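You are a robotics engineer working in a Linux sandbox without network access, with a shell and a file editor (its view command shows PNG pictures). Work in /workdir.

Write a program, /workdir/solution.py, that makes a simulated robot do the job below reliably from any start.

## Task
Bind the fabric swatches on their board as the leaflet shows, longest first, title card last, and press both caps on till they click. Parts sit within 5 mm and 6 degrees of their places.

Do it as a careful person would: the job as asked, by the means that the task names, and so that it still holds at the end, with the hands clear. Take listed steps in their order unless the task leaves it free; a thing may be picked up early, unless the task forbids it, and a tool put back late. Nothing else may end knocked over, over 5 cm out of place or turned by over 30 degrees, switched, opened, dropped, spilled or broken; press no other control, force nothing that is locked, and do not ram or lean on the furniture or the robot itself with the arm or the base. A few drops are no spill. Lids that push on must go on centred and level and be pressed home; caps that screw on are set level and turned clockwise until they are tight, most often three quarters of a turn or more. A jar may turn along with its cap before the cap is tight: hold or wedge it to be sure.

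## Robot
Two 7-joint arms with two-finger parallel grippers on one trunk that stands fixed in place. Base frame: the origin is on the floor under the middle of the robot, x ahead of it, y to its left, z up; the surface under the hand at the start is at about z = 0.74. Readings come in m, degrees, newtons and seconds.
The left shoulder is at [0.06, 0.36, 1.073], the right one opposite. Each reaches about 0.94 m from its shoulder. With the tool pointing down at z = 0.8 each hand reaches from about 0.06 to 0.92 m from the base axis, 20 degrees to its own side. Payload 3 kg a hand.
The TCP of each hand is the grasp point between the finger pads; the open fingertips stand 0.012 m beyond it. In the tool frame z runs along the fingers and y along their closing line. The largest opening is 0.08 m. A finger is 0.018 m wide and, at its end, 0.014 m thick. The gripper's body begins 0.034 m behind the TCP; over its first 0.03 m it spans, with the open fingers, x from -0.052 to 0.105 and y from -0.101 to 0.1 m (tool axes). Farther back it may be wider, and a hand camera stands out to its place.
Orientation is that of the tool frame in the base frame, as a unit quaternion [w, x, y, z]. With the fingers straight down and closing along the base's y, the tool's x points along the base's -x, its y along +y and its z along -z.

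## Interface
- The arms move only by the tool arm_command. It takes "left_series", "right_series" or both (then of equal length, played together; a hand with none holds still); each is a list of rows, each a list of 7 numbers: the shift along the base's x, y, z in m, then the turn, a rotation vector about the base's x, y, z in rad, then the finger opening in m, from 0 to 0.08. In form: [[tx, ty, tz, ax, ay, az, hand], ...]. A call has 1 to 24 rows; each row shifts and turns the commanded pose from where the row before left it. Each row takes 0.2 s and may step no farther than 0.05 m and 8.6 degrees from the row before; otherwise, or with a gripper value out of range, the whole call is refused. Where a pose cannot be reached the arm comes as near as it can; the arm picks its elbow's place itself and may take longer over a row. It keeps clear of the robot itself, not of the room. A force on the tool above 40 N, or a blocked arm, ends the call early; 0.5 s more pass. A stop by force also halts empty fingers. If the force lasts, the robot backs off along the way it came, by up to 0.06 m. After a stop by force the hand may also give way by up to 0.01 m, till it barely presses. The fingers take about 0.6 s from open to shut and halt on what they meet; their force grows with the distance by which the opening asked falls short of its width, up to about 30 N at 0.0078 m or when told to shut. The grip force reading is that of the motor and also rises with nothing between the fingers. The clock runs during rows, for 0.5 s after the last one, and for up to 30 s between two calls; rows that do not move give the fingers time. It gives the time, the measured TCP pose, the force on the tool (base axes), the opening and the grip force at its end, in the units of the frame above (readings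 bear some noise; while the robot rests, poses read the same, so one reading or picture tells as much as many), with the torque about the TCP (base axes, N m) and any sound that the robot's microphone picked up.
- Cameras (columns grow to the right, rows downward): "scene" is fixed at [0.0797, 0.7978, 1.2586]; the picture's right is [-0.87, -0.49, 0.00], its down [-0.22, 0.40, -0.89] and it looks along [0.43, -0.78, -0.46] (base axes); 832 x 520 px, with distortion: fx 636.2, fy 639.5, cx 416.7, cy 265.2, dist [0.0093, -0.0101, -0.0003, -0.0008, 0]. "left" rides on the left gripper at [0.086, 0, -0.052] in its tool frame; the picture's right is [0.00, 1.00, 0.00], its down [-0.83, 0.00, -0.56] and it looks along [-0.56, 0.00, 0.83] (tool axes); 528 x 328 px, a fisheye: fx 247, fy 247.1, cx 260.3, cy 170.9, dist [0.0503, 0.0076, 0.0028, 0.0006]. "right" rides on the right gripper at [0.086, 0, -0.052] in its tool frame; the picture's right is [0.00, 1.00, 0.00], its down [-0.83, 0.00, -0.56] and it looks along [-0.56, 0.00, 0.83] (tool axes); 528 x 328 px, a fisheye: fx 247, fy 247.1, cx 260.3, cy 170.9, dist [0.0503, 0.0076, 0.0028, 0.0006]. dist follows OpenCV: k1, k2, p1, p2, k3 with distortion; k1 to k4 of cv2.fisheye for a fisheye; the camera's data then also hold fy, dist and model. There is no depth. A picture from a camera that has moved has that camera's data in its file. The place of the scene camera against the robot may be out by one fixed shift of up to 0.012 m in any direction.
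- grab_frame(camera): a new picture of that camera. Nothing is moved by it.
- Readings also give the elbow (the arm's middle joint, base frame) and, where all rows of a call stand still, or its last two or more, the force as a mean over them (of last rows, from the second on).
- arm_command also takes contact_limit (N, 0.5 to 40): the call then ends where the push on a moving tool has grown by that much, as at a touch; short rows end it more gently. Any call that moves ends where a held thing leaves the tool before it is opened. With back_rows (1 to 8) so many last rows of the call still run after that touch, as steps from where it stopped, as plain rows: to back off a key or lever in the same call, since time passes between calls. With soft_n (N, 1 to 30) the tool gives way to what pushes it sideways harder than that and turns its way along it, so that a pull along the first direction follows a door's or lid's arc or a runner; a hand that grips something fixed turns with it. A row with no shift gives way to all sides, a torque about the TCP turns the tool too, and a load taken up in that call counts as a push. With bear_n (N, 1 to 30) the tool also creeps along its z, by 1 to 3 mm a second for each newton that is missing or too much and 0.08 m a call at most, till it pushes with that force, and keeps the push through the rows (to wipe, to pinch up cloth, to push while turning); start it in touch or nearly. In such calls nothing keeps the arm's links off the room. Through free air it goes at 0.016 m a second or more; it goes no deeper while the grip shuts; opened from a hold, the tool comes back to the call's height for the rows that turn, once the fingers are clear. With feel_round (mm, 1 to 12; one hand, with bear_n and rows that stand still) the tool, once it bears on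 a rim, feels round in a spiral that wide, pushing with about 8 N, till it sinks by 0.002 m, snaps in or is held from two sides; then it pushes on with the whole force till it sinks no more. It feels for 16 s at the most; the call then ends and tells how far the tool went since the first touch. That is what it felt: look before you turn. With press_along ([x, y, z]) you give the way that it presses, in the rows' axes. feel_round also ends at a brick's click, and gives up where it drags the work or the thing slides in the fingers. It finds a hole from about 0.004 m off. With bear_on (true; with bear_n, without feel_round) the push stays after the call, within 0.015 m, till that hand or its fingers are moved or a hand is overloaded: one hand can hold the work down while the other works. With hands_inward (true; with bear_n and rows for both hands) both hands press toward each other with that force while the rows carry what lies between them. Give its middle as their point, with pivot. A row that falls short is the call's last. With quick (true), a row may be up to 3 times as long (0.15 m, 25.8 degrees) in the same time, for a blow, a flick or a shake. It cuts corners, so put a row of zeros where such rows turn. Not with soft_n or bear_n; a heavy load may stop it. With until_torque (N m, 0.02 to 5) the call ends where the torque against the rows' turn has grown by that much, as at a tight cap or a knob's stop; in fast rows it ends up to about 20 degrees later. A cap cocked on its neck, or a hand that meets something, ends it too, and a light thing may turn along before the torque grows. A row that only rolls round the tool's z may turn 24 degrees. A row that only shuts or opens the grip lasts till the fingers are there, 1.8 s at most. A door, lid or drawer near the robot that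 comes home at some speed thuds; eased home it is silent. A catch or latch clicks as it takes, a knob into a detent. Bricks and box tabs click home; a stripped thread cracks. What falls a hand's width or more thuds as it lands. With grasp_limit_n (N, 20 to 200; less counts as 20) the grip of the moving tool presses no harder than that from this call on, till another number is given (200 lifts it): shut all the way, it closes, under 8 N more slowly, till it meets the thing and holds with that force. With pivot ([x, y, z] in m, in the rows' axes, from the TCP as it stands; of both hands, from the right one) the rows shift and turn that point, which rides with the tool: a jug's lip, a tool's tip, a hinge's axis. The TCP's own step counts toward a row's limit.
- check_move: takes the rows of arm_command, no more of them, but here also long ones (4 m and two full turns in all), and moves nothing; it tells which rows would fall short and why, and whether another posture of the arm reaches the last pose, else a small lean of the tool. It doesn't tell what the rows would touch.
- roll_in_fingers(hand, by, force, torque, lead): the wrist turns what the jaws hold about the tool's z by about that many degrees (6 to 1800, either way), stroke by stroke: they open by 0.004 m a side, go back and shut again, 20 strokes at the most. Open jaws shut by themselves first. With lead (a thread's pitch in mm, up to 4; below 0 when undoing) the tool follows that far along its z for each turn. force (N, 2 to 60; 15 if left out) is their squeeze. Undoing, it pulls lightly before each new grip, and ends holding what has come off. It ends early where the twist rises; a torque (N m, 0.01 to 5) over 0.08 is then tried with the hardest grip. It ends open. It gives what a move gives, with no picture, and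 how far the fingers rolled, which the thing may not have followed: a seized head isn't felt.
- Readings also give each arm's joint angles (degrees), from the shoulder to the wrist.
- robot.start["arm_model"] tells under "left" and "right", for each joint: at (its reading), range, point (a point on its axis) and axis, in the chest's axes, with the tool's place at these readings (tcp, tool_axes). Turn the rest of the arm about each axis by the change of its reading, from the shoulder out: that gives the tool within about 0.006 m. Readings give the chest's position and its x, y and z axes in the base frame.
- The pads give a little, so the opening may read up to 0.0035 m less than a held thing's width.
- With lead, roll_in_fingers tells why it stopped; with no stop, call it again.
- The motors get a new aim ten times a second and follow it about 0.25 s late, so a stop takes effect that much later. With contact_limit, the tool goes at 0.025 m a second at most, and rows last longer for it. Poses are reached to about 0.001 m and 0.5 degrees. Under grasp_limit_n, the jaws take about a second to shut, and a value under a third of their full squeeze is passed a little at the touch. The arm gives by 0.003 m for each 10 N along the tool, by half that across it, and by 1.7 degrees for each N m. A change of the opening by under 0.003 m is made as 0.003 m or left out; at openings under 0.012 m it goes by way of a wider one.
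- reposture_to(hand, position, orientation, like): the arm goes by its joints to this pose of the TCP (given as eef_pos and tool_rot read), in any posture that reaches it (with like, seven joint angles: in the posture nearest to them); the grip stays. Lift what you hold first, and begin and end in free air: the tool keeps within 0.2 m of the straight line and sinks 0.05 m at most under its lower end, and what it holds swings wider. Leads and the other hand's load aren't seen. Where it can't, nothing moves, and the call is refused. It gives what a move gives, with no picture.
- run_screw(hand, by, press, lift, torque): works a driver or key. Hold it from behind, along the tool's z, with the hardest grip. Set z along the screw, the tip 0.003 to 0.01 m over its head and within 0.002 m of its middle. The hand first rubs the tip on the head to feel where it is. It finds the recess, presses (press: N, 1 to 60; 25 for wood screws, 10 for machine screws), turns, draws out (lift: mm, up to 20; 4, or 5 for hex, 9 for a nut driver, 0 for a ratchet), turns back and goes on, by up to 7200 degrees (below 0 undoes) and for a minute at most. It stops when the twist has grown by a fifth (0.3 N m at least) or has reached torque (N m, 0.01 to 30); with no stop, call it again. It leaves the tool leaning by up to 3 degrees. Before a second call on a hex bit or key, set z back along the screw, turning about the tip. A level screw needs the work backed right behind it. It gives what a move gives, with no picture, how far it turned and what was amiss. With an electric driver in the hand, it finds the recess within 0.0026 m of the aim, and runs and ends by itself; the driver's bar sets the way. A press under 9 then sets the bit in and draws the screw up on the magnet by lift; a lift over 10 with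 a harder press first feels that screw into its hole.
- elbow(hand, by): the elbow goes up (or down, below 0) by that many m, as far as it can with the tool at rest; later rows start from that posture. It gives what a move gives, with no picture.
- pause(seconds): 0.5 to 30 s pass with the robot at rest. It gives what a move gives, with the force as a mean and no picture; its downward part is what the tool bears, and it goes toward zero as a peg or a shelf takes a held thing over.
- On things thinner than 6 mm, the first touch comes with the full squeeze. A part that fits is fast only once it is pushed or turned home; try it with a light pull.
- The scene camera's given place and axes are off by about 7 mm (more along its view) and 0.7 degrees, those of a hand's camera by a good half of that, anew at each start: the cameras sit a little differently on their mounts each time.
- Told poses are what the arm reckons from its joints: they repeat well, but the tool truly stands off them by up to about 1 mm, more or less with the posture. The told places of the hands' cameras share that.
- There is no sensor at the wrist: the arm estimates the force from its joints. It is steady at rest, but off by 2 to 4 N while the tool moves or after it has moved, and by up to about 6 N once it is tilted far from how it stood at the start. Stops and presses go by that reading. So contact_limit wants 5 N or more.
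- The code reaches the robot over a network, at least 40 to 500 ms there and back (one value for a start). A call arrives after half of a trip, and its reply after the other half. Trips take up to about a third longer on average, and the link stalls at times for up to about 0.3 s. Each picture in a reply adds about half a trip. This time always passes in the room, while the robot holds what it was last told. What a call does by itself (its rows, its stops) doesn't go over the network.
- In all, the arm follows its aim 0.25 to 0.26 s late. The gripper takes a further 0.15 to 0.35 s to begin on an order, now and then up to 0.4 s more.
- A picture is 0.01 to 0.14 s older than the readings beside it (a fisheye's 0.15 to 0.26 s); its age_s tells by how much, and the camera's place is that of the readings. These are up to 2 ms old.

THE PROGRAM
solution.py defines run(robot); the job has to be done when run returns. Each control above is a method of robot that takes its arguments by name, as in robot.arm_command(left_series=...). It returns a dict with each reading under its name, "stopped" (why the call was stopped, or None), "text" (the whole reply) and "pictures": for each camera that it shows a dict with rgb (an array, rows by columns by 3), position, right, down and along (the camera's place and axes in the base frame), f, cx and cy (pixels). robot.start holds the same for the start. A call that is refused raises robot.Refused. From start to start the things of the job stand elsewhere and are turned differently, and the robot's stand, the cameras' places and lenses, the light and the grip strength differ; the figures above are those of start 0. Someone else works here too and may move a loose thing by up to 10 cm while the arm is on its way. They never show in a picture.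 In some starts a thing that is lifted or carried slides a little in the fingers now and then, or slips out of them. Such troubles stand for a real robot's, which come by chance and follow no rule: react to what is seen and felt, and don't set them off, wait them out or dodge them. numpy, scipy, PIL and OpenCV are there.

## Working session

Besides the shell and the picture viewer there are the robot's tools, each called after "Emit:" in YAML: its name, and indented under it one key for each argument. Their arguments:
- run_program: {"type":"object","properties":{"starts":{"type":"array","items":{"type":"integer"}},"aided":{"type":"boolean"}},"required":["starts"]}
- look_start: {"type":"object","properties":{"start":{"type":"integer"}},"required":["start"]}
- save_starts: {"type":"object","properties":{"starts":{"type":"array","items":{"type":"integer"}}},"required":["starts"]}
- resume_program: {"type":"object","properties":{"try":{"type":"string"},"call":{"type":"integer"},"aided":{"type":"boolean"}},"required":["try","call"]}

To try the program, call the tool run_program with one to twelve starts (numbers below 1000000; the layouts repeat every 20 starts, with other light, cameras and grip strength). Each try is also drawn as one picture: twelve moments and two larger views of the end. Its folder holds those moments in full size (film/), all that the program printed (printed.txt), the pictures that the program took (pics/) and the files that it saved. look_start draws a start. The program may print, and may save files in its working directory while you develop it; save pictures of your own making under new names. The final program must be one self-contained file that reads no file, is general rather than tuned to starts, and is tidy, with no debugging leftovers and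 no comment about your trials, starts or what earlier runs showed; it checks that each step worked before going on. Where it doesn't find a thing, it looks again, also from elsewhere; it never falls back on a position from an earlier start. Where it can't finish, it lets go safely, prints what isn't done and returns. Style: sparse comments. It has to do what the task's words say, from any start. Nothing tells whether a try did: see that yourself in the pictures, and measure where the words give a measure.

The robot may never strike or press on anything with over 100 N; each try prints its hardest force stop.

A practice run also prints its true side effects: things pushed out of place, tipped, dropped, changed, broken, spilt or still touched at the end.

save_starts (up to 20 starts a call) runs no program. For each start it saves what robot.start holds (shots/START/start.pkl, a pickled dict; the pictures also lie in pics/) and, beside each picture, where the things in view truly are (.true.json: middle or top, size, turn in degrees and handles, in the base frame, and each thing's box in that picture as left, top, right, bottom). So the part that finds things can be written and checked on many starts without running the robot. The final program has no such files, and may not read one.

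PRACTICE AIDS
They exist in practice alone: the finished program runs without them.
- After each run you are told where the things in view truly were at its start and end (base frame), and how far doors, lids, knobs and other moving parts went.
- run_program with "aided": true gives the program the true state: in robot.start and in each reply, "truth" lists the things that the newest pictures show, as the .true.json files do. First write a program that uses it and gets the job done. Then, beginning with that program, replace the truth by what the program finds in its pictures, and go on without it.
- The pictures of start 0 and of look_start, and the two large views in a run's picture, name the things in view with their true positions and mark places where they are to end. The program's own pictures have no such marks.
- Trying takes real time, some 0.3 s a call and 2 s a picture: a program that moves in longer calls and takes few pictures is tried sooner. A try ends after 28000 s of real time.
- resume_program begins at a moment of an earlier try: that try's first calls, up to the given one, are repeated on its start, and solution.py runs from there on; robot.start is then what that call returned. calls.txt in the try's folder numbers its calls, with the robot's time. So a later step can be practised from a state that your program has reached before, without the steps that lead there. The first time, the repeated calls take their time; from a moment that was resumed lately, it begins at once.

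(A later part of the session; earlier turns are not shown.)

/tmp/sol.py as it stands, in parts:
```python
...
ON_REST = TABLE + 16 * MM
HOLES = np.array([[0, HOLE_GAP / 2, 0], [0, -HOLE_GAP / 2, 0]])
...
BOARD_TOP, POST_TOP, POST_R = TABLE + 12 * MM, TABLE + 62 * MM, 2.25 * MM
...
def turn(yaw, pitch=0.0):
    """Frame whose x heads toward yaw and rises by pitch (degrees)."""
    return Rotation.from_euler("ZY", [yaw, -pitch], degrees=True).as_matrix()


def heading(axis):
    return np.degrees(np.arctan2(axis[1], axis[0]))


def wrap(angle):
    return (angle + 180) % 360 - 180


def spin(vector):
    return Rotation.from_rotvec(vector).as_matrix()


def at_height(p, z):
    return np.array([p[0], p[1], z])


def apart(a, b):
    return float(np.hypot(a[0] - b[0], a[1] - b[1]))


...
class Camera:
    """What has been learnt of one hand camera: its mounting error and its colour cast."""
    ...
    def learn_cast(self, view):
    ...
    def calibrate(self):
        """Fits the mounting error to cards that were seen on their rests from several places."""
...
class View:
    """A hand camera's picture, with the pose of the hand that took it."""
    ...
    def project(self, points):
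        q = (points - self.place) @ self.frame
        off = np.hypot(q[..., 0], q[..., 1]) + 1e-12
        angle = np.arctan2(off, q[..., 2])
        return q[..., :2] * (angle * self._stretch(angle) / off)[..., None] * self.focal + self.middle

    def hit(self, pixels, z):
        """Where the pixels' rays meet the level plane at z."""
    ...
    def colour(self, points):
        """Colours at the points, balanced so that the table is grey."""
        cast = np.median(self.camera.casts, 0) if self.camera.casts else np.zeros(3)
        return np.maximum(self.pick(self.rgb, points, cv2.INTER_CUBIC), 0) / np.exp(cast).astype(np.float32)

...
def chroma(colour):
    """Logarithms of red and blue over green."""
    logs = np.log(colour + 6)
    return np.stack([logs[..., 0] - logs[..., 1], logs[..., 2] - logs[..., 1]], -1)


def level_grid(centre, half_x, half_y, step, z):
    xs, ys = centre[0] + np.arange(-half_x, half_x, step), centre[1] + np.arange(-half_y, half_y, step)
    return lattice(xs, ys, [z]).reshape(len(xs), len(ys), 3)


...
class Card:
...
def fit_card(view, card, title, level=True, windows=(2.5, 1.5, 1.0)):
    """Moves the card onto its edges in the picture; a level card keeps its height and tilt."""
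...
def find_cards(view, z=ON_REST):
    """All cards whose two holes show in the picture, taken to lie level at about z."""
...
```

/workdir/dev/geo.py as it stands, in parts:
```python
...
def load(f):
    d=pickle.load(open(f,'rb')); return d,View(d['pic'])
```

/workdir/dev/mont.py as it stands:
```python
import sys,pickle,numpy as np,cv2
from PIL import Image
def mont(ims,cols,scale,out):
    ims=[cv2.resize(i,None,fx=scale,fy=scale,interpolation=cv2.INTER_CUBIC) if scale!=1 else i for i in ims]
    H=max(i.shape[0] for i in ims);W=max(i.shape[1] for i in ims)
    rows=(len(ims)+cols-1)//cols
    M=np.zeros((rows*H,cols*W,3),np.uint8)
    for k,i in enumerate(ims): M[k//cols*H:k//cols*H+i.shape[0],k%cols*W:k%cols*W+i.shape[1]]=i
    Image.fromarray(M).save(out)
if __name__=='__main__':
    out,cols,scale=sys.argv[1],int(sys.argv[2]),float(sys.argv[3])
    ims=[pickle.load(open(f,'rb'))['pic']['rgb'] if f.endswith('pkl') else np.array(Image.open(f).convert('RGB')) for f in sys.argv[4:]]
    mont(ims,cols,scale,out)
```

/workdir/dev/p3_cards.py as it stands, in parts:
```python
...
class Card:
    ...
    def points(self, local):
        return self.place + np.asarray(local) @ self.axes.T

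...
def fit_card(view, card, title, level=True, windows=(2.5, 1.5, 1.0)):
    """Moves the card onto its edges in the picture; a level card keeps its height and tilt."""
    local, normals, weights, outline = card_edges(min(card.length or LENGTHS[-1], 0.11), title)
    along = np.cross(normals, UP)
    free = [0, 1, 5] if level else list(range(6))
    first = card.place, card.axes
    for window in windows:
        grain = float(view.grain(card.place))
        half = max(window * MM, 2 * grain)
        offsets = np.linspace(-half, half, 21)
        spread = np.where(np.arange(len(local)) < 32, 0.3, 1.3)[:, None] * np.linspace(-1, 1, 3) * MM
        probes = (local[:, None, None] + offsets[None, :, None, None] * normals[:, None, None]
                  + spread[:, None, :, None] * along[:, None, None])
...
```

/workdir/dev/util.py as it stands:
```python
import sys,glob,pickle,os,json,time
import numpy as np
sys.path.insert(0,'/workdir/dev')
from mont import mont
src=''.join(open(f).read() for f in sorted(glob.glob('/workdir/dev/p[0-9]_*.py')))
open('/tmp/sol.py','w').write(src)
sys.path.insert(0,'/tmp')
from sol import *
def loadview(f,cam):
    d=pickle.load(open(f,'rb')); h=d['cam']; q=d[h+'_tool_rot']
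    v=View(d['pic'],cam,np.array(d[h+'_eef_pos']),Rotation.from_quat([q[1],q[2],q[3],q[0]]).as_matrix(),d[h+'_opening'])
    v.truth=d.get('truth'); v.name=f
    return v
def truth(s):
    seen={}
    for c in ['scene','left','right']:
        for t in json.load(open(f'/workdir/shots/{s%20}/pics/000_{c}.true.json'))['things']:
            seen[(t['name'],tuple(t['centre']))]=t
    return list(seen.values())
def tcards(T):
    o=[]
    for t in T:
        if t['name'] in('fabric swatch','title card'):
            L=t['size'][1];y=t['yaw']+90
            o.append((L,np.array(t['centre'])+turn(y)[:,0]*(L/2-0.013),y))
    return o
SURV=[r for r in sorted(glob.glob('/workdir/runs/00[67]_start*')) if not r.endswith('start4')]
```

View /tmp/m.png

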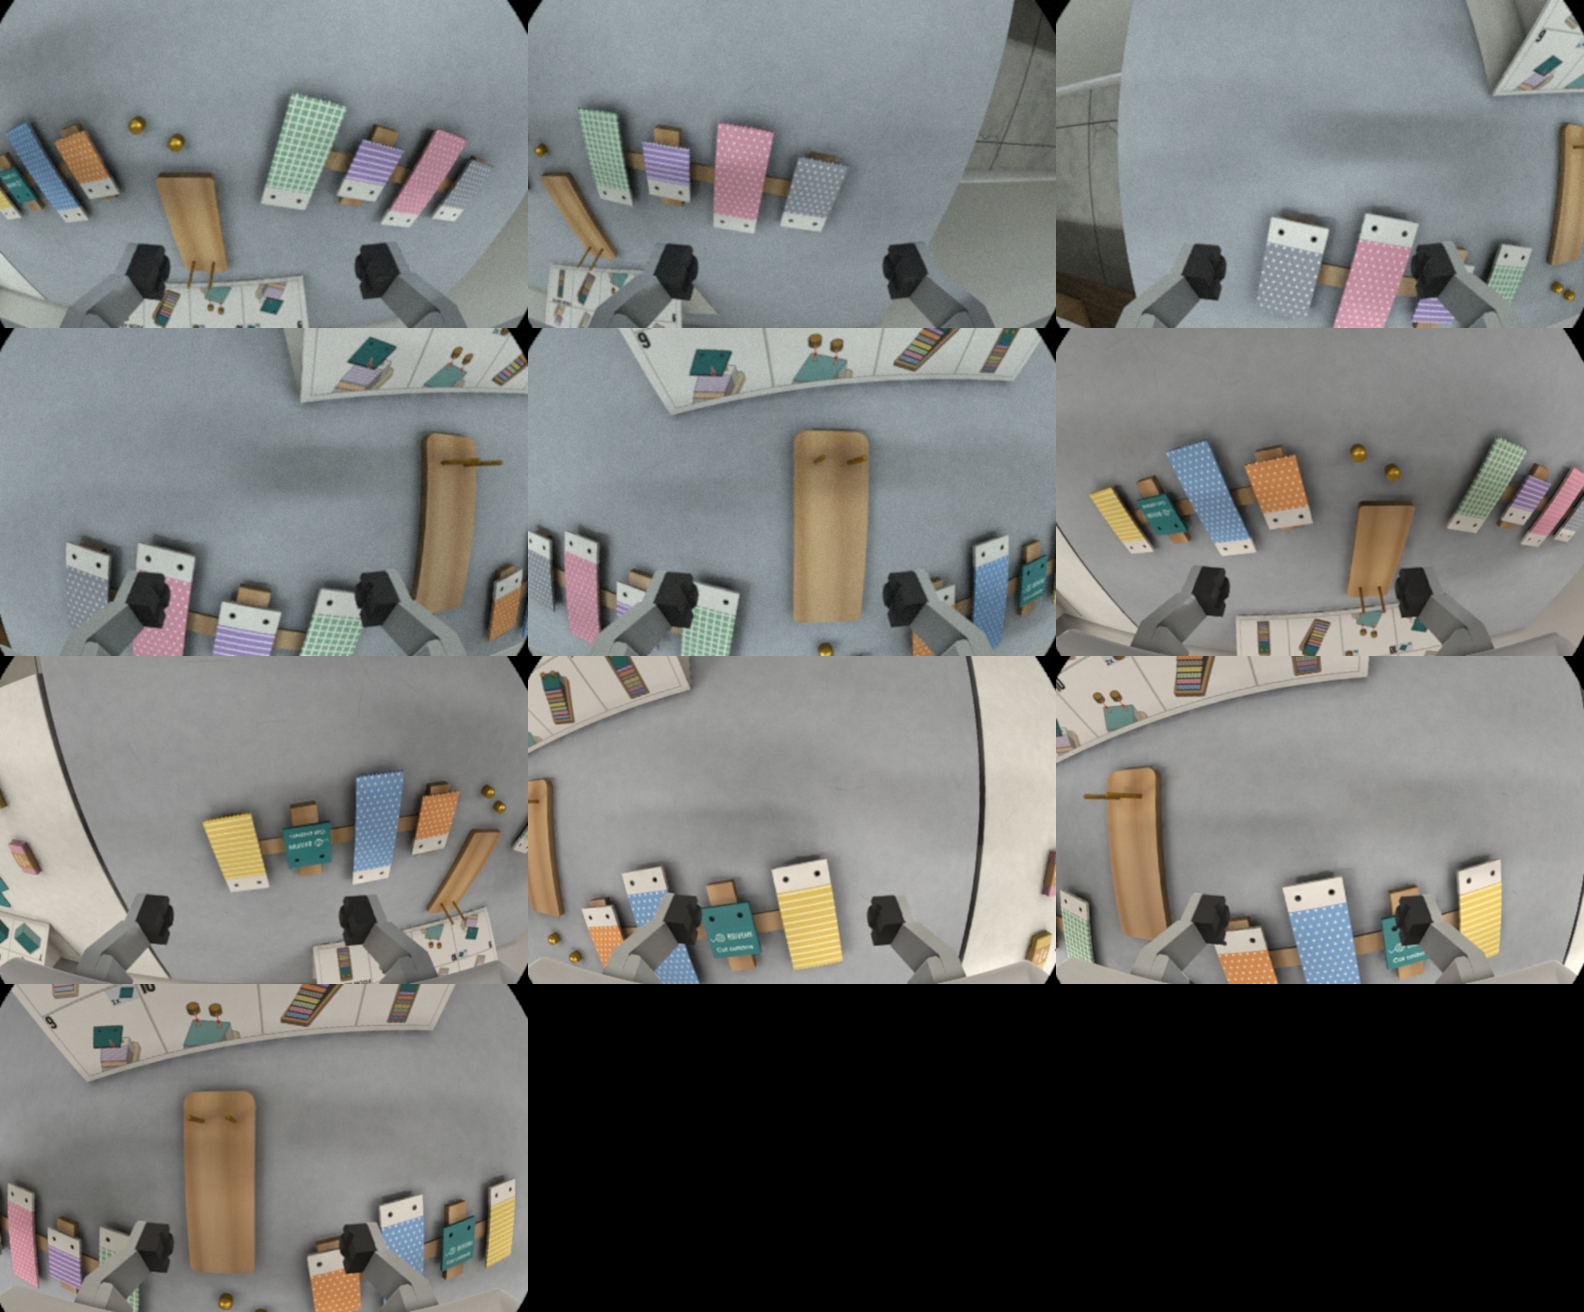

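```bash
cd /workdir; python3 - <<'E'
import pickle
d=pickle.load(open('shots/0/start.pkl','rb'))
for h in ('left','right'):
    m=d['arm_model'][h]
    print(h, type(m), m if not isinstance(m,dict) else list(m))
    for j in (m['joints'] if 'joints' in m else []): print(j)
    print({k:v for k,v in m.items() if k!='joints'})
E
cat > dev/p6_hand.py <<'E'
# ---------------------------------------------------------------- moving

def posture(yaw, lean):
    """Tool axes with the camera toward yaw and the fingers leaning that way by lean (degrees)."""
    return turn(yaw, lean) * [1, -1, -1]


class Hand:
    def __init__(self, robot, name):
        self.robot, self.name = robot, name
        self.side = 1 if name == "left" else -1
        self.camera = Camera()
        self.grip = 0.08
        self._read(robot.start)

    def _read(self, reply):
        w, x, y, z = reply[self.name + "_tool_rot"]
        self.tcp, self.axes = np.array(reply[self.name + "_eef_pos"]), Rotation.from_quat([x, y, z, w]).as_matrix()
        self.opening, self.reply = reply[self.name + "_opening"], reply

    def winding(self, axes):
        """The tool's heading, counted the way that this wrist can turn."""
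        middle = 122 * self.side
        return middle + wrap(heading(axes[:, 1]) + 90 - middle)

    def rows(self, start, goal, step=0.035):
        (p, a), (q, b) = start, goal
        first, last = self.winding(a), self.winding(b)
        rest = Rotation.from_matrix(turn(-last) @ b @ a.T @ turn(first)).as_rotvec()
        angle = abs(last - first) + np.degrees(np.linalg.norm(rest))
        count = int(np.ceil(max(np.linalg.norm(q - p) / step, angle / 8.0, 1)))
        frames = [turn(first + t * (last - first)) @ spin(t * rest) @ turn(-first) for t in np.linspace(0, 1, count + 1)]
        return [[*(q - p) / count, *Rotation.from_matrix(new @ old.T).as_rotvec(), self.grip]
                for old, new in zip(frames, frames[1:])]

    def play(self, rows, **options):
        """Runs the rows; tells whether they ran to their end."""
        for i in range(0, len(rows), 24):
            series = {self.name + "_series": np.array(rows[i:i + 24], float).tolist()}
            self._read(self.robot.arm_command(**series, **options))
            if self.reply["stopped"]:
                return False
        return True

    def still(self, count):
        return [[0.0] * 6 + [self.grip]] * count

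    def move(self, tcp, axes=None, step=0.035, **options):
        goal = np.array(tcp, float), self.axes if axes is None else axes
        return self.play(self.rows((self.tcp, self.axes), goal, step) + self.still(1), **options)

    def set_grip(self, opening, **options):
        self.grip = opening
        self.play(self.still(4), **options)

    def look(self):
        picture = self.robot.grab_frame(camera=self.name)["pictures"][self.name]
        return View(picture, self.camera, self.tcp, self.axes, self.opening)


E
cat > dev/dbg.py <<'E'
import pickle
def log(*a):
    print(*[np.round(x,4) if isinstance(x,(np.ndarray,float)) else x for x in a],file=open('log.txt','a'))
_play=Hand.play
def play(self,rows,**o):
    r=_play(self,rows,**o); L=self.reply; h=self.name
    snd=[l for l in L['text'].split('\n') if 'sound' in l.lower() or 'hear' in l.lower() or 'click' in l.lower()]
    log('  play',h[0],len(rows),o,'->',L[h+'_eef_pos'],'hd %.1f'%self.winding(self.axes),'F',L[h+'_wrist_force'],'T',L[h+'_torque'],'op',L[h+'_opening'],L[h+'_finger_force'],'t',L['t'],L['stopped'] or '',snd or '')
    return r
Hand.play=play
COUNT=[0]
def look(self,name=''):
    r=self.robot.grab_frame(camera=self.name)
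    d={k:v for k,v in self.reply.items() if k!='pictures'}
    d['pic']=r['pictures'][self.name]; d['cam']=self.name; d['truth']=r.get('truth'); d['error']=self.camera.error.copy(); d['casts']=list(self.camera.casts)
    f='v%03d%s.pkl'%(COUNT[0],name); COUNT[0]+=1
    pickle.dump(d,open(f,'wb')); log('  look',f)
    v=View(d['pic'],self.camera,self.tcp,self.axes,self.opening); v.truth=d['truth']; v.name=f
    return v
Hand.look=look
E
cat > dev/x1.py <<'E'
def run(robot):
    H={n:Hand(robot,n) for n in ('left','right')}
    T=robot.start['truth']
    if isinstance(T,dict): log(T.keys()); T=T.get('things',T)
    log(T)
    for h in H.values():
        h.move([0.52,h.side*0.42,0.95],posture(0,25))
    things={(t['name'],tuple(t['centre'])):t for t in T}.values()
    cards=sorted([t for t in things if t['name'] in('fabric swatch','title card')],key=lambda t:-t['size'][1])
    b=[t for t in things if t['name']=='swatch board'][0]
    by=b['yaw']+90; B=at_height(b['centre'],0)+turn(by)[:,0]*0.0705
    last=None
    for k,t in enumerate(cards):
        y=t['yaw']+90; c=at_height(t['centre'],ON_REST)+turn(y)[:,0]*(t['size'][1]/2-MARGIN)
        h=H['left' if c[1]>0 else 'right']
        if last and last is not h: last.move([0.52,last.side*0.42,0.92],posture(0,25))
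        last=h
        g=c-turn(y)[:,0]*0.035+UP*0.003
        h.grip=0.072
        h.move(at_height(g,0.86),posture(y,25)); h.move(g+UP*0.03); h.look('_above')
        h.move(g,contact_limit=8)
        h.set_grip(0.0,grasp_limit_n=20); h.look('_shut')
        h.move(at_height(g,0.83)); h.look('_lift')
        p=B-turn(by)[:,0]*0.035
        h.move(at_height(p-turn(by)[:,0]*0.035,0.825),posture(by,25)); h.look('_back')
        h.move(at_height(p,0.815),posture(by,25)); h.move(at_height(p,0.813),posture(by,25)); h.look('_over')
        h.move(at_height(p,BOARD_TOP+k*THICK+0.008+0.003),step=0.004,contact_limit=6); h.look('_down')
        h.move(h.tcp+UP*0.001)
        h.set_grip(0.07); h.look('_open')
        h.move(at_height(h.tcp,0.84)); v=h.look('_after')
        log([ (t['centre'],t['yaw'],t['tilt']) for t in v.truth if t['name'] in('fabric swatch','title card','swatch board') and abs(t['centre'][1]-B[1])<0.05])
        h.move(at_height(h.tcp,0.87))
E
cat > dev/mk.sh <<'E'
#!/bin/bash
# mk.sh extra files...: builds solution.py from the parts plus extras
cd /workdir/dev; cat p[0-9]_*.py "$@" > ../solution.py
E
chmod +x dev/mk.sh; dev/mk.sh dbg.py x1.py
```

```text
left <class 'dict'> ['at', 'range', 'point', 'axis', 'slides', 'tcp', 'tool_axes']
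{'at': [21.26, 6.33, 6.36, 120.55, -0.88, 53.15, 28.15], 'range': [[-164.0, 164.0], [-99.0, 99.0], [-164.0, 164.0], [6.0, 174.0], [-164.0, 164.0], [-33.0, 179.0], [-209.0, 119.0]], 'point': [[0.06, 0.36, 0.0], [0.06, 0.36, 0.0], [0.0925, 0.3474, 0.3141], [0.1651, 0.3093, 0.305], [0.4804, 0.1423, 0.1408], [0.4804, 0.1423, 0.1408], [0.5581, 0.1009, 0.0338]], 'axis': [[0.0, 0.0, -1.0], [0.3625, 0.932, 0.0], [-0.1028, 0.04, -0.9939], [0.463, 0.8863, -0.0122], [-0.7059, 0.377, 0.5996], [0.4712, 0.882, 0.0001], [-0.0003, 0.0, 1.0]], 'slides': [False, False, False, False, False, False, False], 'tcp': [0.5581, 0.1009, -0.0662], 'tool_axes': [[-1.0, -0.0008, -0.0003], [-0.0007, 1.0, 0.0], [0.0003, 0.0, -1.0]]}
right <class 'dict'> ['at', 'range', 'point', 'axis', 'slides', 'tcp', 'tool_axes']
{'at': [1.06, -19.19, 4.78, 151.76, 2.15, 47.41, 4.19], 'range': [[-164.0, 164.0], [-99.0, 99.0], [-164.0, 164.0], [6.0, 174.0], [-164.0, 164.0], [-33.0, 179.0], [-209.0, 119.0]], 'point': [[0.06, -0.36, 0.0], [0.06, -0.36, 0.0], [-0.0438, -0.3619, 0.2984], [0.0337, -0.3536, 0.3255], [0.371, -0.3262, 0.1261], [0.371, -0.3262, 0.1261], [0.4587, -0.3198, 0.0191]], 'axis': [[0.0, 0.0, 1.0], [-0.0186, 0.9998, 0.0], [-0.3286, -0.0061, 0.9445], [-0.0972, 0.9949, -0.0274], [0.7339, 0.053, -0.6772], [-0.0719, 0.9974, 0.0002], [-0.0006, 0.0002, -1.0]], 'slides': [False, False, False, False, False, False, False], 'tcp': [0.4586, -0.3198, -0.0809], 'tool_axes': [[-1.0, 0.0011, 0.0006], [0.0011, 1.0, 0.0002], [-0.0006, 0.0002, -1.0]]}
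```

Emit:
run_program:
  starts: [1]
  aided: true

```text
start 1: the program ran to its end; ended at 201 s after 178 calls; force stops 0; side effects: none; picture: runs/008_start1/film.png
truly, at the start (base frame, m): swatch board middle [0.677, 0.0, 0.771], turned -90.0 degrees; fabric swatch middle [0.58, -0.214, 0.753], turned -79.0 degrees; fabric swatch middle [0.591, 0.302, 0.753], turned -102.0 degrees; fabric swatch middle [0.554, 0.132, 0.753], turned -102.0 degrees; fabric swatch middle [0.614, -0.384, 0.753], turned -79.0 degrees; fabric swatch middle [0.609, 0.387, 0.753], turned -102.0 degrees; fabric swatch middle [0.563, -0.128, 0.753], turned -79.0 degrees; fabric swatch middle [0.572, 0.217, 0.753], turned -102.0 degrees; title card middle [0.597, -0.299, 0.753], turned -79.0 degrees; brass cap middle [0.514, -0.043, 0.748], turned -96.0 degrees; brass cap middle [0.537, -0.001, 0.748], turned -144.0 degrees; card rest middle [0.589, -0.256, 0.745], turned -79.0 degrees; card rest middle [0.582, 0.26, 0.745], turned -102.0 degrees
truly, at the end (base frame, m): swatch board middle [0.766, 0.0, 0.771], turned -87.0 degrees; fabric swatch middle [0.765, -0.001, 0.778], turned -87.0 degrees; fabric swatch middle [0.763, 0.0, 0.783], turned -89.0 degrees; fabric swatch middle [0.757, 0.0, 0.786], turned -89.0 degrees; fabric swatch middle [0.753, 0.0, 0.791], turned -88.0 degrees; fabric swatch middle [0.751, -0.001, 0.795], turned -86.0 degrees; fabric swatch middle [0.748, -0.004, 0.799], turned -84.0 degrees; fabric swatch middle [0.738, -0.003, 0.802], turned -86.0 degrees; title card middle [0.726, -0.001, 0.803], turned -89.0 degrees; brass cap middle [0.514, -0.043, 0.748], turned -96.0 degrees; brass cap middle [0.537, -0.001, 0.748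], turned -144.0 degrees; card rest middle [0.582, 0.26, 0.745], turned -102.0 degrees; swatch leaflet middle [0.963, -0.033, 0.873], turned -86.0 degrees; card rest middle [0.589, -0.256, 0.745], turned -79.0 degrees
```

```bash
cd /workdir/runs/008_start1; sed -n 2,48p log.txt | cut -c1-260; python3 - <<'E'
import pickle,glob
prev=None
for f in sorted(glob.glob('v*.pkl')):
    d=pickle.load(open(f,'rb'))
    b=[(t['centre'],t['yaw']) for t in d['truth'] if t['name']=='swatch board']
    if b and b!=prev: print(f,d['t'],b); prev=b
E
```

```text
  play l 27 {} -> [0.5199, 0.4205, 0.9497] hd -0.2 F [-1.9, -0.4, 0.8] T [-0.01, -0.05, 0.03] op 0.0799 0.0 t 6.5  
  play r 27 {} -> [0.5204, -0.4202, 0.9512] hd 0.3 F [-0.5, 0.9, 1.4] T [-0.14, 0.03, 0.13] op 0.0799 0.1 t 13.0  
  play r 9 {} -> [0.6154, -0.2072, 0.8599] hd 10.8 F [0.5, -1.7, -0.5] T [0.16, 0.16, -0.03] op 0.0721 0.0 t 15.5  
  play r 4 {} -> [0.6161, -0.2076, 0.7894] hd 10.8 F [1.0, -0.2, 1.6] T [0.0, 0.2, 0.18] op 0.0721 0.1 t 16.8  
  look v000_above.pkl
  play r 2 {'contact_limit': 8} -> [0.6144, -0.2073, 0.7588] hd 10.8 F [-1.1, -1.1, 2.8] T [0.08, 0.04, 0.12] op 0.0721 0.0 t 18.9  
  play r 4 {'grasp_limit_n': 20} -> [0.6145, -0.2073, 0.7588] hd 10.8 F [-1.1, -1.9, 2.6] T [0.18, 0.02, 0.1] op 0.0554 19.8 t 21.0  
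  look v001_shut.pkl
  play r 4 {} -> [0.6156, -0.2069, 0.8306] hd 10.8 F [-0.7, -0.1, 0.4] T [0.14, -0.06, 0.02] op 0.0554 19.0 t 22.5  
  look v002_lift.pkl
  play r 8 {} -> [0.6777, -0.0004, 0.8241] hd -0.1 F [0.0, -2.6, -0.3] T [0.23, -0.06, 0.17] op 0.0554 19.3 t 25.4  
  look v003_back.pkl
  play r 3 {} -> [0.7121, 0.001, 0.8152] hd -0.1 F [0.8, 0.0, 0.7] T [0.01, 0.15, 0.03] op 0.0554 19.4 t 27.4  
  play r 2 {} -> [0.7127, -0.0, 0.813] hd 0.4 F [-0.2, 2.3, -0.3] T [-0.19, 0.07, -0.03] op 0.0554 19.3 t 28.4  
  look v004_over.pkl
  play r 14 {'contact_limit': 6} -> [0.7128, 0.0005, 0.8092] hd 0.4 F [0.4, 0.4, 2.4] T [-0.03, 0.11, 0.19] op 0.0554 18.8 t 29.6 stopped in row 3 (right hand): the force on the tool changed by as much as was asked; the commanded pose now lies on the row's lin
  look v005_down.pkl
  play r 2 {} -> [0.713, 0.0006, 0.8102] hd 0.4 F [0.8, -0.1, 0.8] T [0.08, 0.09, 0.11] op 0.0554 19.0 t 30.6  
  play r 4 {} -> [0.713, 0.0005, 0.8102] hd 0.4 F [0.8, -0.2, 1.0] T [0.08, 0.1, 0.11] op 0.0694 0.1 t 32.4  
  look v006_open.pkl
  play r 2 {} -> [0.713, 0.0002, 0.8402] hd 0.4 F [0.2, 0.6, 0.2] T [-0.03, 0.05, 0.05] op 0.0694 0.2 t 33.4  
  look v007_after.pkl
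[([0.678, 0.0, 0.771], -90.0, 0), ([0.679, 0.001, 0.782], -89.0, 19)]
  play r 2 {} -> [0.7125, -0.0002, 0.8701] hd 0.4 F [-0.3, 1.9, 1.2] T [-0.17, -0.07, -0.15] op 0.0694 0.1 t 34.5  
  play r 15 {} -> [0.5191, -0.42, 0.92] hd -0.2 F [0.8, 0.5, 0.6] T [0.03, 0.19, 0.15] op 0.0694 0.1 t 38.1  
  play l 7 {} -> [0.6183, 0.2962, 0.8598] hd -11.6 F [-0.1, -0.3, 1.4] T [-0.08, 0.17, -0.05] op 0.0721 0.1 t 41.5  
  play l 4 {} -> [0.6196, 0.2965, 0.7891] hd -11.6 F [-0.1, -0.9, 2.6] T [0.12, 0.26, 0.19] op 0.0721 0.1 t 42.9  
  look v008_above.pkl
  play l 2 {'contact_limit': 8} -> [0.6189, 0.2963, 0.7591] hd -11.6 F [-0.7, 0.4, 2.5] T [-0.16, 0.25, 0.06] op 0.0721 0.1 t 44.9  
  play l 4 {'grasp_limit_n': 20} -> [0.6189, 0.2964, 0.759] hd -12.1 F [0.8, -0.6, 1.0] T [-0.06, 0.33, 0.08] op 0.0554 19.1 t 47.3  
  look v009_shut.pkl
  play l 4 {} -> [0.6188, 0.2952, 0.8297] hd -12.1 F [-0.5, -1.8, 1.3] T [0.05, 0.08, 0.07] op 0.0554 19.3 t 48.7  
  look v010_lift.pkl
  play l 10 {} -> [0.6771, 0.0004, 0.8258] hd 0.3 F [-0.1, 0.0, 1.4] T [-0.09, 0.13, -0.09] op 0.0554 19.5 t 51.4  
  look v011_back.pkl
  play l 3 {} -> [0.7133, 0.0001, 0.8158] hd 0.0 F [-1.3, -1.2, 4.3] T [0.05, -0.03, 0.12] op 0.0554 19.0 t 52.6  
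  play l 2 {} -> [0.7128, -0.0001, 0.8144] hd -0.1 F [-1.0, 1.0, 4.9] T [-0.12, -0.02, 0.09] op 0.0554 19.4 t 53.5  
  look v012_over.pkl
  play l 13 {'contact_limit': 6} -> [0.7123, -0.0005, 0.8081] hd -0.1 F [-2.4, -0.1, 3.4] T [-0.04, 0.16, 0.06] op 0.0554 18.7 t 54.9 stopped in row 4 (left hand): the force on the tool changed by as much as was asked; the commanded pose now lies on the row's 
  look v013_down.pkl
  play l 2 {} -> [0.7119, 0.0004, 0.8088] hd -0.0 F [-0.8, 0.2, 1.1] T [-0.05, 0.17, 0.06] op 0.0554 18.5 t 55.9  
  play l 4 {} -> [0.712, 0.0004, 0.8088] hd -0.0 F [-0.8, 0.3, 1.3] T [-0.06, 0.16, 0.06] op 0.0704 0.0 t 57.7  
  look v014_open.pkl
  play l 2 {} -> [0.7118, 0.0004, 0.8403] hd -0.0 F [-1.0, -2.9, 0.6] T [0.19, 0.24, 0.05] op 0.0704 0.1 t 58.7  
  look v015_after.pkl
[([0.683, -0.001, 0.771], -90.0, 0), ([0.684, -0.001, 0.782], -88.0, 19), ([0.684, 0.0, 0.787], -90.0, 19)]
  play l 2 {} -> [0.7124, 0.0, 0.8702] hd -0.0 F [1.2, -0.8, 2.0] T [0.09, 0.43, -0.05] op 0.0704 0.0 t 59.7  
v000_above.pkl 16.8 [([0.677, 0.0, 0.771], -90.0)]
v005_down.pkl 29.6 [([0.678, 0.0, 0.771], -90.0)]
v012_over.pkl 53.5 [([0.682, -0.001, 0.771], -90.0)]
v013_down.pkl 54.9 [([0.683, -0.001, 0.771], -90.0)]
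v020_over.pkl 72.6 [([0.698, -0.001, 0.771], -90.0)]
v028_over.pkl 98.1 [([0.71, 0.0, 0.771], -90.0)]
v036_over.pkl 121.8 [([0.721, -0.002, 0.771], -89.0)]
v044_over.pkl 145.3 [([0.731, -0.002, 0.771], -87.0)]
v045_down.pkl 146.6 [([0.731, -0.003, 0.771], -87.0)]
v052_over.pkl 169.3 [([0.745, -0.002, 0.771], -87.0)]
v060_over.pkl 193.9 [([0.766, 0.0, 0.771], -87.0)]
```

```bash
cd /workdir/runs/008_start1; python3 - <<'E'
import sys; sys.path.insert(0,'/workdir/dev')
from util import *
fs=sorted(glob.glob('v00[1-7]*.pkl'))[:]
ims=[pickle.load(open(f,'rb'))['pic']['rgb'][60:328,130:400] for f in fs if 'lift' not in f]
mont(ims,3,2,'/tmp/m.png')
E
```

```text
(no output)
```

View /tmp/m.png

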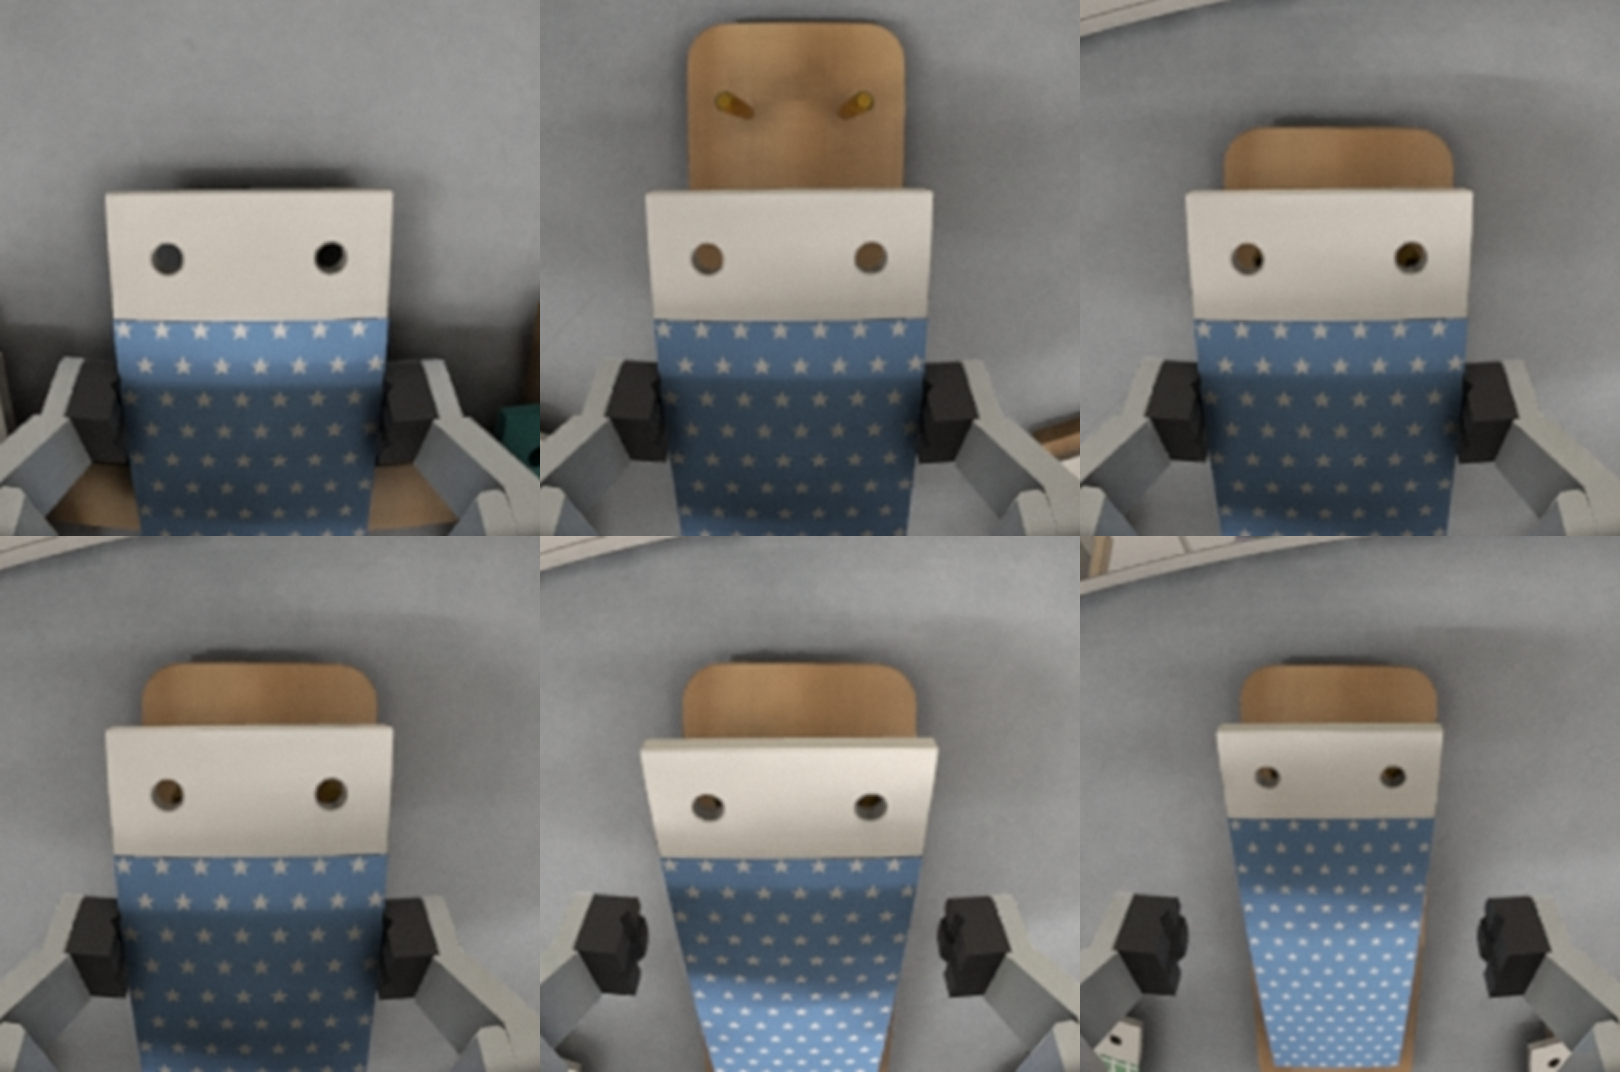

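```bash
cd /workdir/runs/008_start1; grep -m1 "stopped in row" log.txt | cut -c150-900; python3 - <<'E'
import sys; sys.path.insert(0,'/workdir/dev')
from util import *
cam=Camera()
for f in sorted(glob.glob('v00[0-5]*.pkl')):
    v=loadview(f,cam)
    if not cam.casts: cam.learn_cast(v)
    if 'above' in f:
        for c in find_cards(v): print(' found',np.round(c.place*1000,2),round(c.yaw,2),c.length,round(c.support,2))
        continue
    ax=v.axes@posture(0,25).T
    c=Card(v.tcp+ax@np.array([0.035,0,-0.003]),ax,0.168)
    fit_card(v,c,False,level=False,windows=(4,2.5,1.5,1,1))
    print(f,'rel',np.round((c.place-v.tcp)@ax*1000,2),np.round(Rotation.from_matrix(ax.T@c.axes).as_rotvec(degrees=True),2),'abs',np.round(c.place*1000,2),round(c.yaw,2),round(c.support,2))
v=loadview('v003_back.pkl',cam)
g=level_grid(np.array([0.7475,0,0]),0.02,0.03,0.0001,POST_TOP-0.003)
im=v.colour(g)[::-1,::-1]
b=chroma(im)
mont([np.clip(im*1.3,0,255).astype(np.uint8),cv2.applyColorMap(np.clip(-b[...,1]*200,0,255).astype(np.uint8),cv2.COLORMAP_JET)[...,::-1],cv2.applyColorMap(np.clip(b[...,0]*500,0,255).astype(np.uint8),cv2.COLORMAP_JET)[...,::-1],np.repeat(np.clip(im[...,2:]*2.5,0,255).astype(np.uint8),3,2)],2,1,'/tmp/m.png')
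E
```

```text
ight hand): the force on the tool changed by as much as was asked; the commanded pose now lies on the row's line, as far along as the tool got 
 found [ 647.34 -198.02  745.38] 11.22 None 0.69
 found [ 659.23 -373.94  748.71] 11.18 None 1.0
v001_shut.pkl rel [34.57  3.08 -9.46] [ 0.01 -0.34  0.37] abs [ 647.85 -197.77  749.25] 11.2 0.99
v002_lift.pkl rel [38.22 -0.1   8.25] [ -7.25 -35.13   2.21] abs [ 653.19 -199.83  838.74] 15.92 0.3
v003_back.pkl rel [34.29  2.98 -9.57] [-0.56 -1.15  0.53] abs [711.99   2.52 814.51] 0.42 0.95
v004_over.pkl rel [34.21  2.95 -9.59] [ 0.12 -0.35  0.37] abs [746.89   3.17 803.39] 0.73 0.96
v005_down.pkl rel [34.39  2.91 -9.41] [ 0.09 -0.4   0.37] abs [747.16   3.63 799.76] 0.73 0.96
```

View /tmp/m.png

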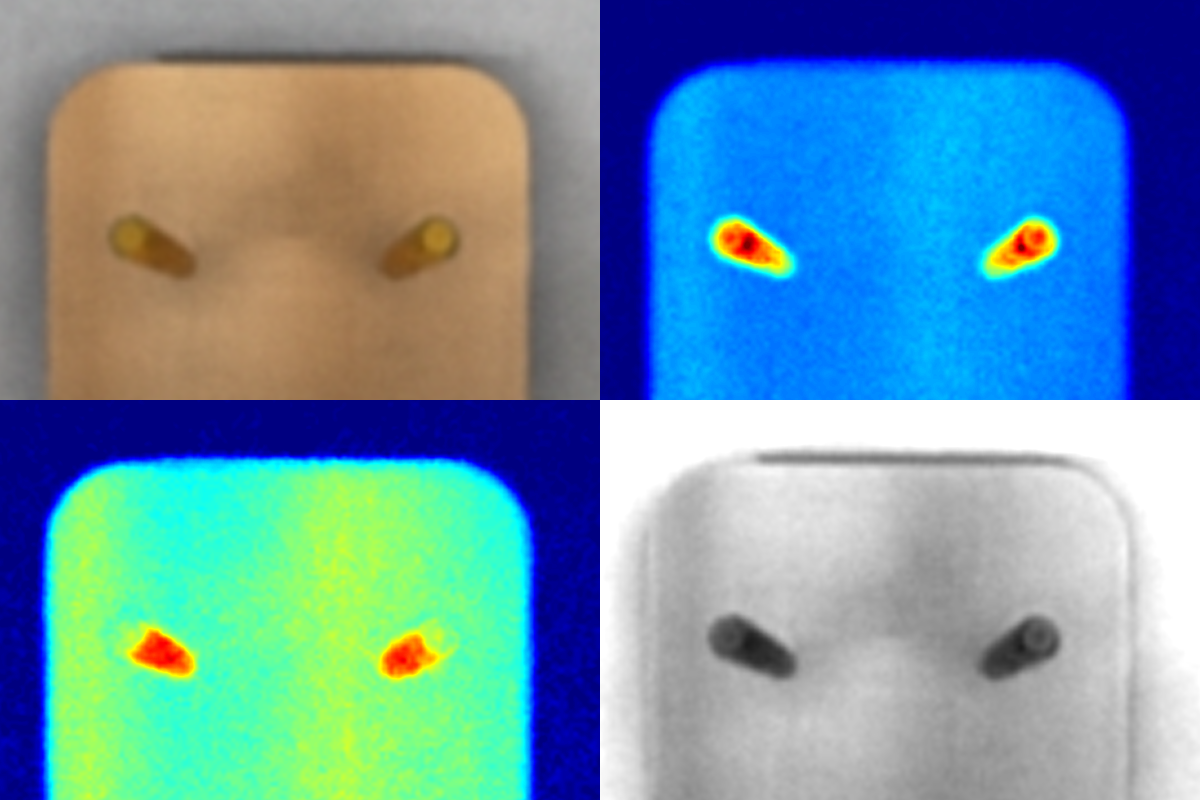

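```bash
cd /workdir; sed -i 's/free = \[0, 1, 5\] if level else list(range(6))/free = [0, 1, 2, 5] if level else list(range(6))/; s/a level card keeps its height and tilt/a level card keeps its tilt/' dev/p3_cards.py
cat > /tmp/t_cal.py <<'E'
import sys; sys.path.insert(0,'/workdir/dev')
from util import *
from multiprocessing import Pool
def one(r):
    s=int(r.split('start')[1]); T=tcards(truth(s)); out=[]
    for h in ('left','right'):
        cam=Camera(); vs=[loadview(f'{r}/{h}{i}.pkl',cam) for i in range(5)]
        for v in vs: cam.learn_cast(v)
        res=[]
        for it in range(2):
            t0=time.time()
            groups=[]
            for v in vs:
                for c in find_cards(v):
                    px=v.project(c.points(HOLES)); p=v.hit(px,ON_REST).mean(0)
                    sg=0.25*c.grain
                    for q,g in groups:
                        if apart(p,q)<0.03: g.append((v,px,sg)); break
                    else: groups.append((p,[(v,px,sg)]))
            cam.sightings=[g for _,g in groups]; t1=time.time()
            cam.calibrate(); t2=time.time()
            errs=[];spread=[]
            for g in cam.sightings:
                P=np.array([v.hit(px,ON_REST).mean(0) for v,px,_ in g]); w=1/np.array([s for _,_,s in g])**2
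                m=(P*w[:,None]).sum(0)/w.sum(); t=min(T,key=lambda t:apart(t[1],m))
                if len(g)>1: errs.append((m-t[1])[:2]*1000); spread+=list(np.linalg.norm(P-m,axis=1)*1000)
            res.append((np.round(np.degrees(cam.error[:3]),2),np.round(cam.error[3:]*1000,1)))
        out.append(f'{s:2d} {h[0]} n={sum(map(len,cam.sightings))} d={np.abs(res[0][1]-res[1][1]).max():.1f} {res[1][0]} {res[1][1]} mean {np.round(np.mean(errs,0),1)} sd {np.round(np.std(errs,0),1)} spread {np.median(spread):.2f} {np.max(spread):.1f} t {t1-t0:.1f} {t2-t1:.1f}')
    return '\n'.join(out)
if __name__=='__main__':
    for o in Pool(4).map(one,SURV): print(o)
E
nproc; OMP_NUM_THREADS=1 python3 /tmp/t_cal.py
```

```text
2
 0 l n=14 d=0.2 [-0.02 -0.15 -0.35] [1.9 1.7 0.2] mean [ 0.2 -1.2] sd [0.2 0.3] spread 0.25 0.8 t 2.0 0.4
 0 r n=14 d=0.1 [-0.17 -0.13  0.3 ] [-0.   1.8 -1.5] mean [-1.3 -1.2] sd [0.3 0.3] spread 0.15 0.3 t 1.8 0.6
 1 l n=13 d=0.1 [ 0.04 -0.02  0.04] [0.2 1.9 5.4] mean [-0.1 -0. ] sd [0.4 0.1] spread 0.24 0.7 t 1.7 0.3
 1 r n=16 d=0.0 [-0.21  0.   -0.07] [ 2.9 -0.6 -6.8] mean [ 0.6 -0.5] sd [0.2 0.2] spread 0.15 0.5 t 1.9 0.6
10 l n=13 d=0.0 [ 0.02 -0.01  0.05] [-0.  -0.4 -0.6] mean [ 1.4 -1.6] sd [0.1 0.2] spread 0.13 0.3 t 2.1 0.4
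10 r n=15 d=3.9 [0.1  0.41 0.06] [-0.  -0.   8.4] mean [5.6 2. ] sd [0.2 0.4] spread 0.16 0.4 t 1.8 0.7
 2 l n=12 d=0.1 [-0.22  0.11  0.22] [-0.3  0.3  5.4] mean [0.4 1. ] sd [0.6 0.2] spread 0.13 0.5 t 2.0 0.3
 2 r n=13 d=0.1 [0.03 0.29 0.21] [-3.  -1.9  2.2] mean [ 0.3 -0.2] sd [0.3 0.1] spread 0.21 0.3 t 1.8 0.4
 3 l n=15 d=0.2 [-0.28 -0.03 -0.  ] [ 2.7 -1.5 -1.9] mean [-0.4 -0.6] sd [0.2 0.2] spread 0.22 0.4 t 1.7 0.5
 3 r n=15 d=0.0 [-0.26  0.03  0.11] [-0.9  1.8 -0.8] mean [ 0.1 -0.3] sd [0.2 0.2] spread 0.15 0.2 t 1.9 0.4
 5 l n=13 d=0.1 [-0.31 -0.12  0.02] [-0.4 -0.3  3.6] mean [1.4 4.3] sd [0.3 0.2] spread 0.17 0.5 t 1.7 0.4
 5 r n=14 d=0.0 [-0.27 -0.21  0.22] [1.6 5.1 4.8] mean [0.2 1. ] sd [0.3 0.3] spread 0.14 0.3 t 1.8 0.5
 6 l n=17 d=0.0 [ 0.23 -0.09 -0.31] [ 5.5 -1.3  2. ] mean [-1.5 -0.1] sd [0.3 0. ] spread 0.26 0.5 t 1.9 0.6
 6 r n=16 d=0.2 [-0.08  0.09  0.2 ] [ 1.4  3.8 -0.9] mean [-0.8  0.6] sd [0.3 0.1] spread 0.23 0.4 t 1.8 0.6
 7 l n=18 d=0.1 [0.37 0.34 0.19] [ 2.2  1.1 -5.9] mean [-1.2 -1.7] sd [0.3 0.3] spread 0.18 0.5 t 2.1 0.7
 7 r n=13 d=0.0 [ 0.13  0.13 -0.49] [ 2.8 -3.6 -4.4] mean [-1.1 -0.1] sd [0.1 0.3] spread 0.15 0.3 t 1.7 0.4
 8 l n=13 d=0.1 [-0.09 -0.09  0.2 ] [-0.3  0.4  8.4] mean [-0.3  0.9] sd [0.5 0.3] spread 0.05 0.4 t 1.7 0.4
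 8 r n=14 d=0.1 [ 0.14 -0.46  0.25] [ 2.5 -2.5  3.6] mean [1.2 0.7] sd [0.4 0.4] spread 0.23 0.3 t 0.9 0.3
 9 l n=16 d=0.2 [-0.18 -0.22  0.41] [ 1.   0.4 -7. ] mean [-0.9  0.5] sd [0.3 0.4] spread 0.12 0.5 t 1.8 0.6
 9 r n=15 d=0.1 [ 0.07 -0.43 -0.  ] [3.1 1.5 3.7] mean [-0.5 -0.4] sd [0.4 0.1] spread 0.13 0.5 t 0.9 0.5
12 l n=15 d=0.2 [ 0.17  0.1  -0.1 ] [ 0.1 -0.5  4.4] mean [4.  3.7] sd [0.2 0.4] spread 0.16 0.6 t 2.0 0.9
12 r n=13 d=0.0 [-0.19 -0.13  0.04] [-0.  -0.3  2.5] mean [-0.3  2.8] sd [0.1 0.1] spread 0.16 0.3 t 1.6 0.4
15 l n=16 d=0.3 [-0.23 -0.32  0.17] [-2.6 -1.3  4. ] mean [0.7 1.7] sd [0.5 0.8] spread 0.12 0.7 t 2.3 1.1
15 r n=15 d=0.2 [-0.22 -0.07  0.02] [1.2 2.4 1.8] mean [1.3 0.5] sd [0.3 0.3] spread 0.31 2.0 t 1.3 0.5
16 l n=15 d=0.0 [-0.2   0.09 -0.09] [-1.6  2.3 -1.1] mean [-1.   0.2] sd [0.2 0.3] spread 0.19 0.4 t 1.8 0.5
16 r n=14 d=0.1 [ 0.02 -0.1  -0.23] [ 2.1 -0.7 -4.6] mean [0.2 1.4] sd [0.3 0.2] spread 0.16 0.3 t 0.9 0.2
19 l n=14 d=0.1 [-0.29  0.05 -0.64] [2.6 4.1 3.9] mean [ 1.2 -1. ] sd [0.1 0.6] spread 0.19 0.5 t 0.9 0.2
19 r n=12 d=0.0 [0.25 0.16 0.2 ] [-0.   0.1 -1.4] mean [-0.5  1.8] sd [0.2 0.3] spread 0.12 0.2 t 0.8 0.2
```

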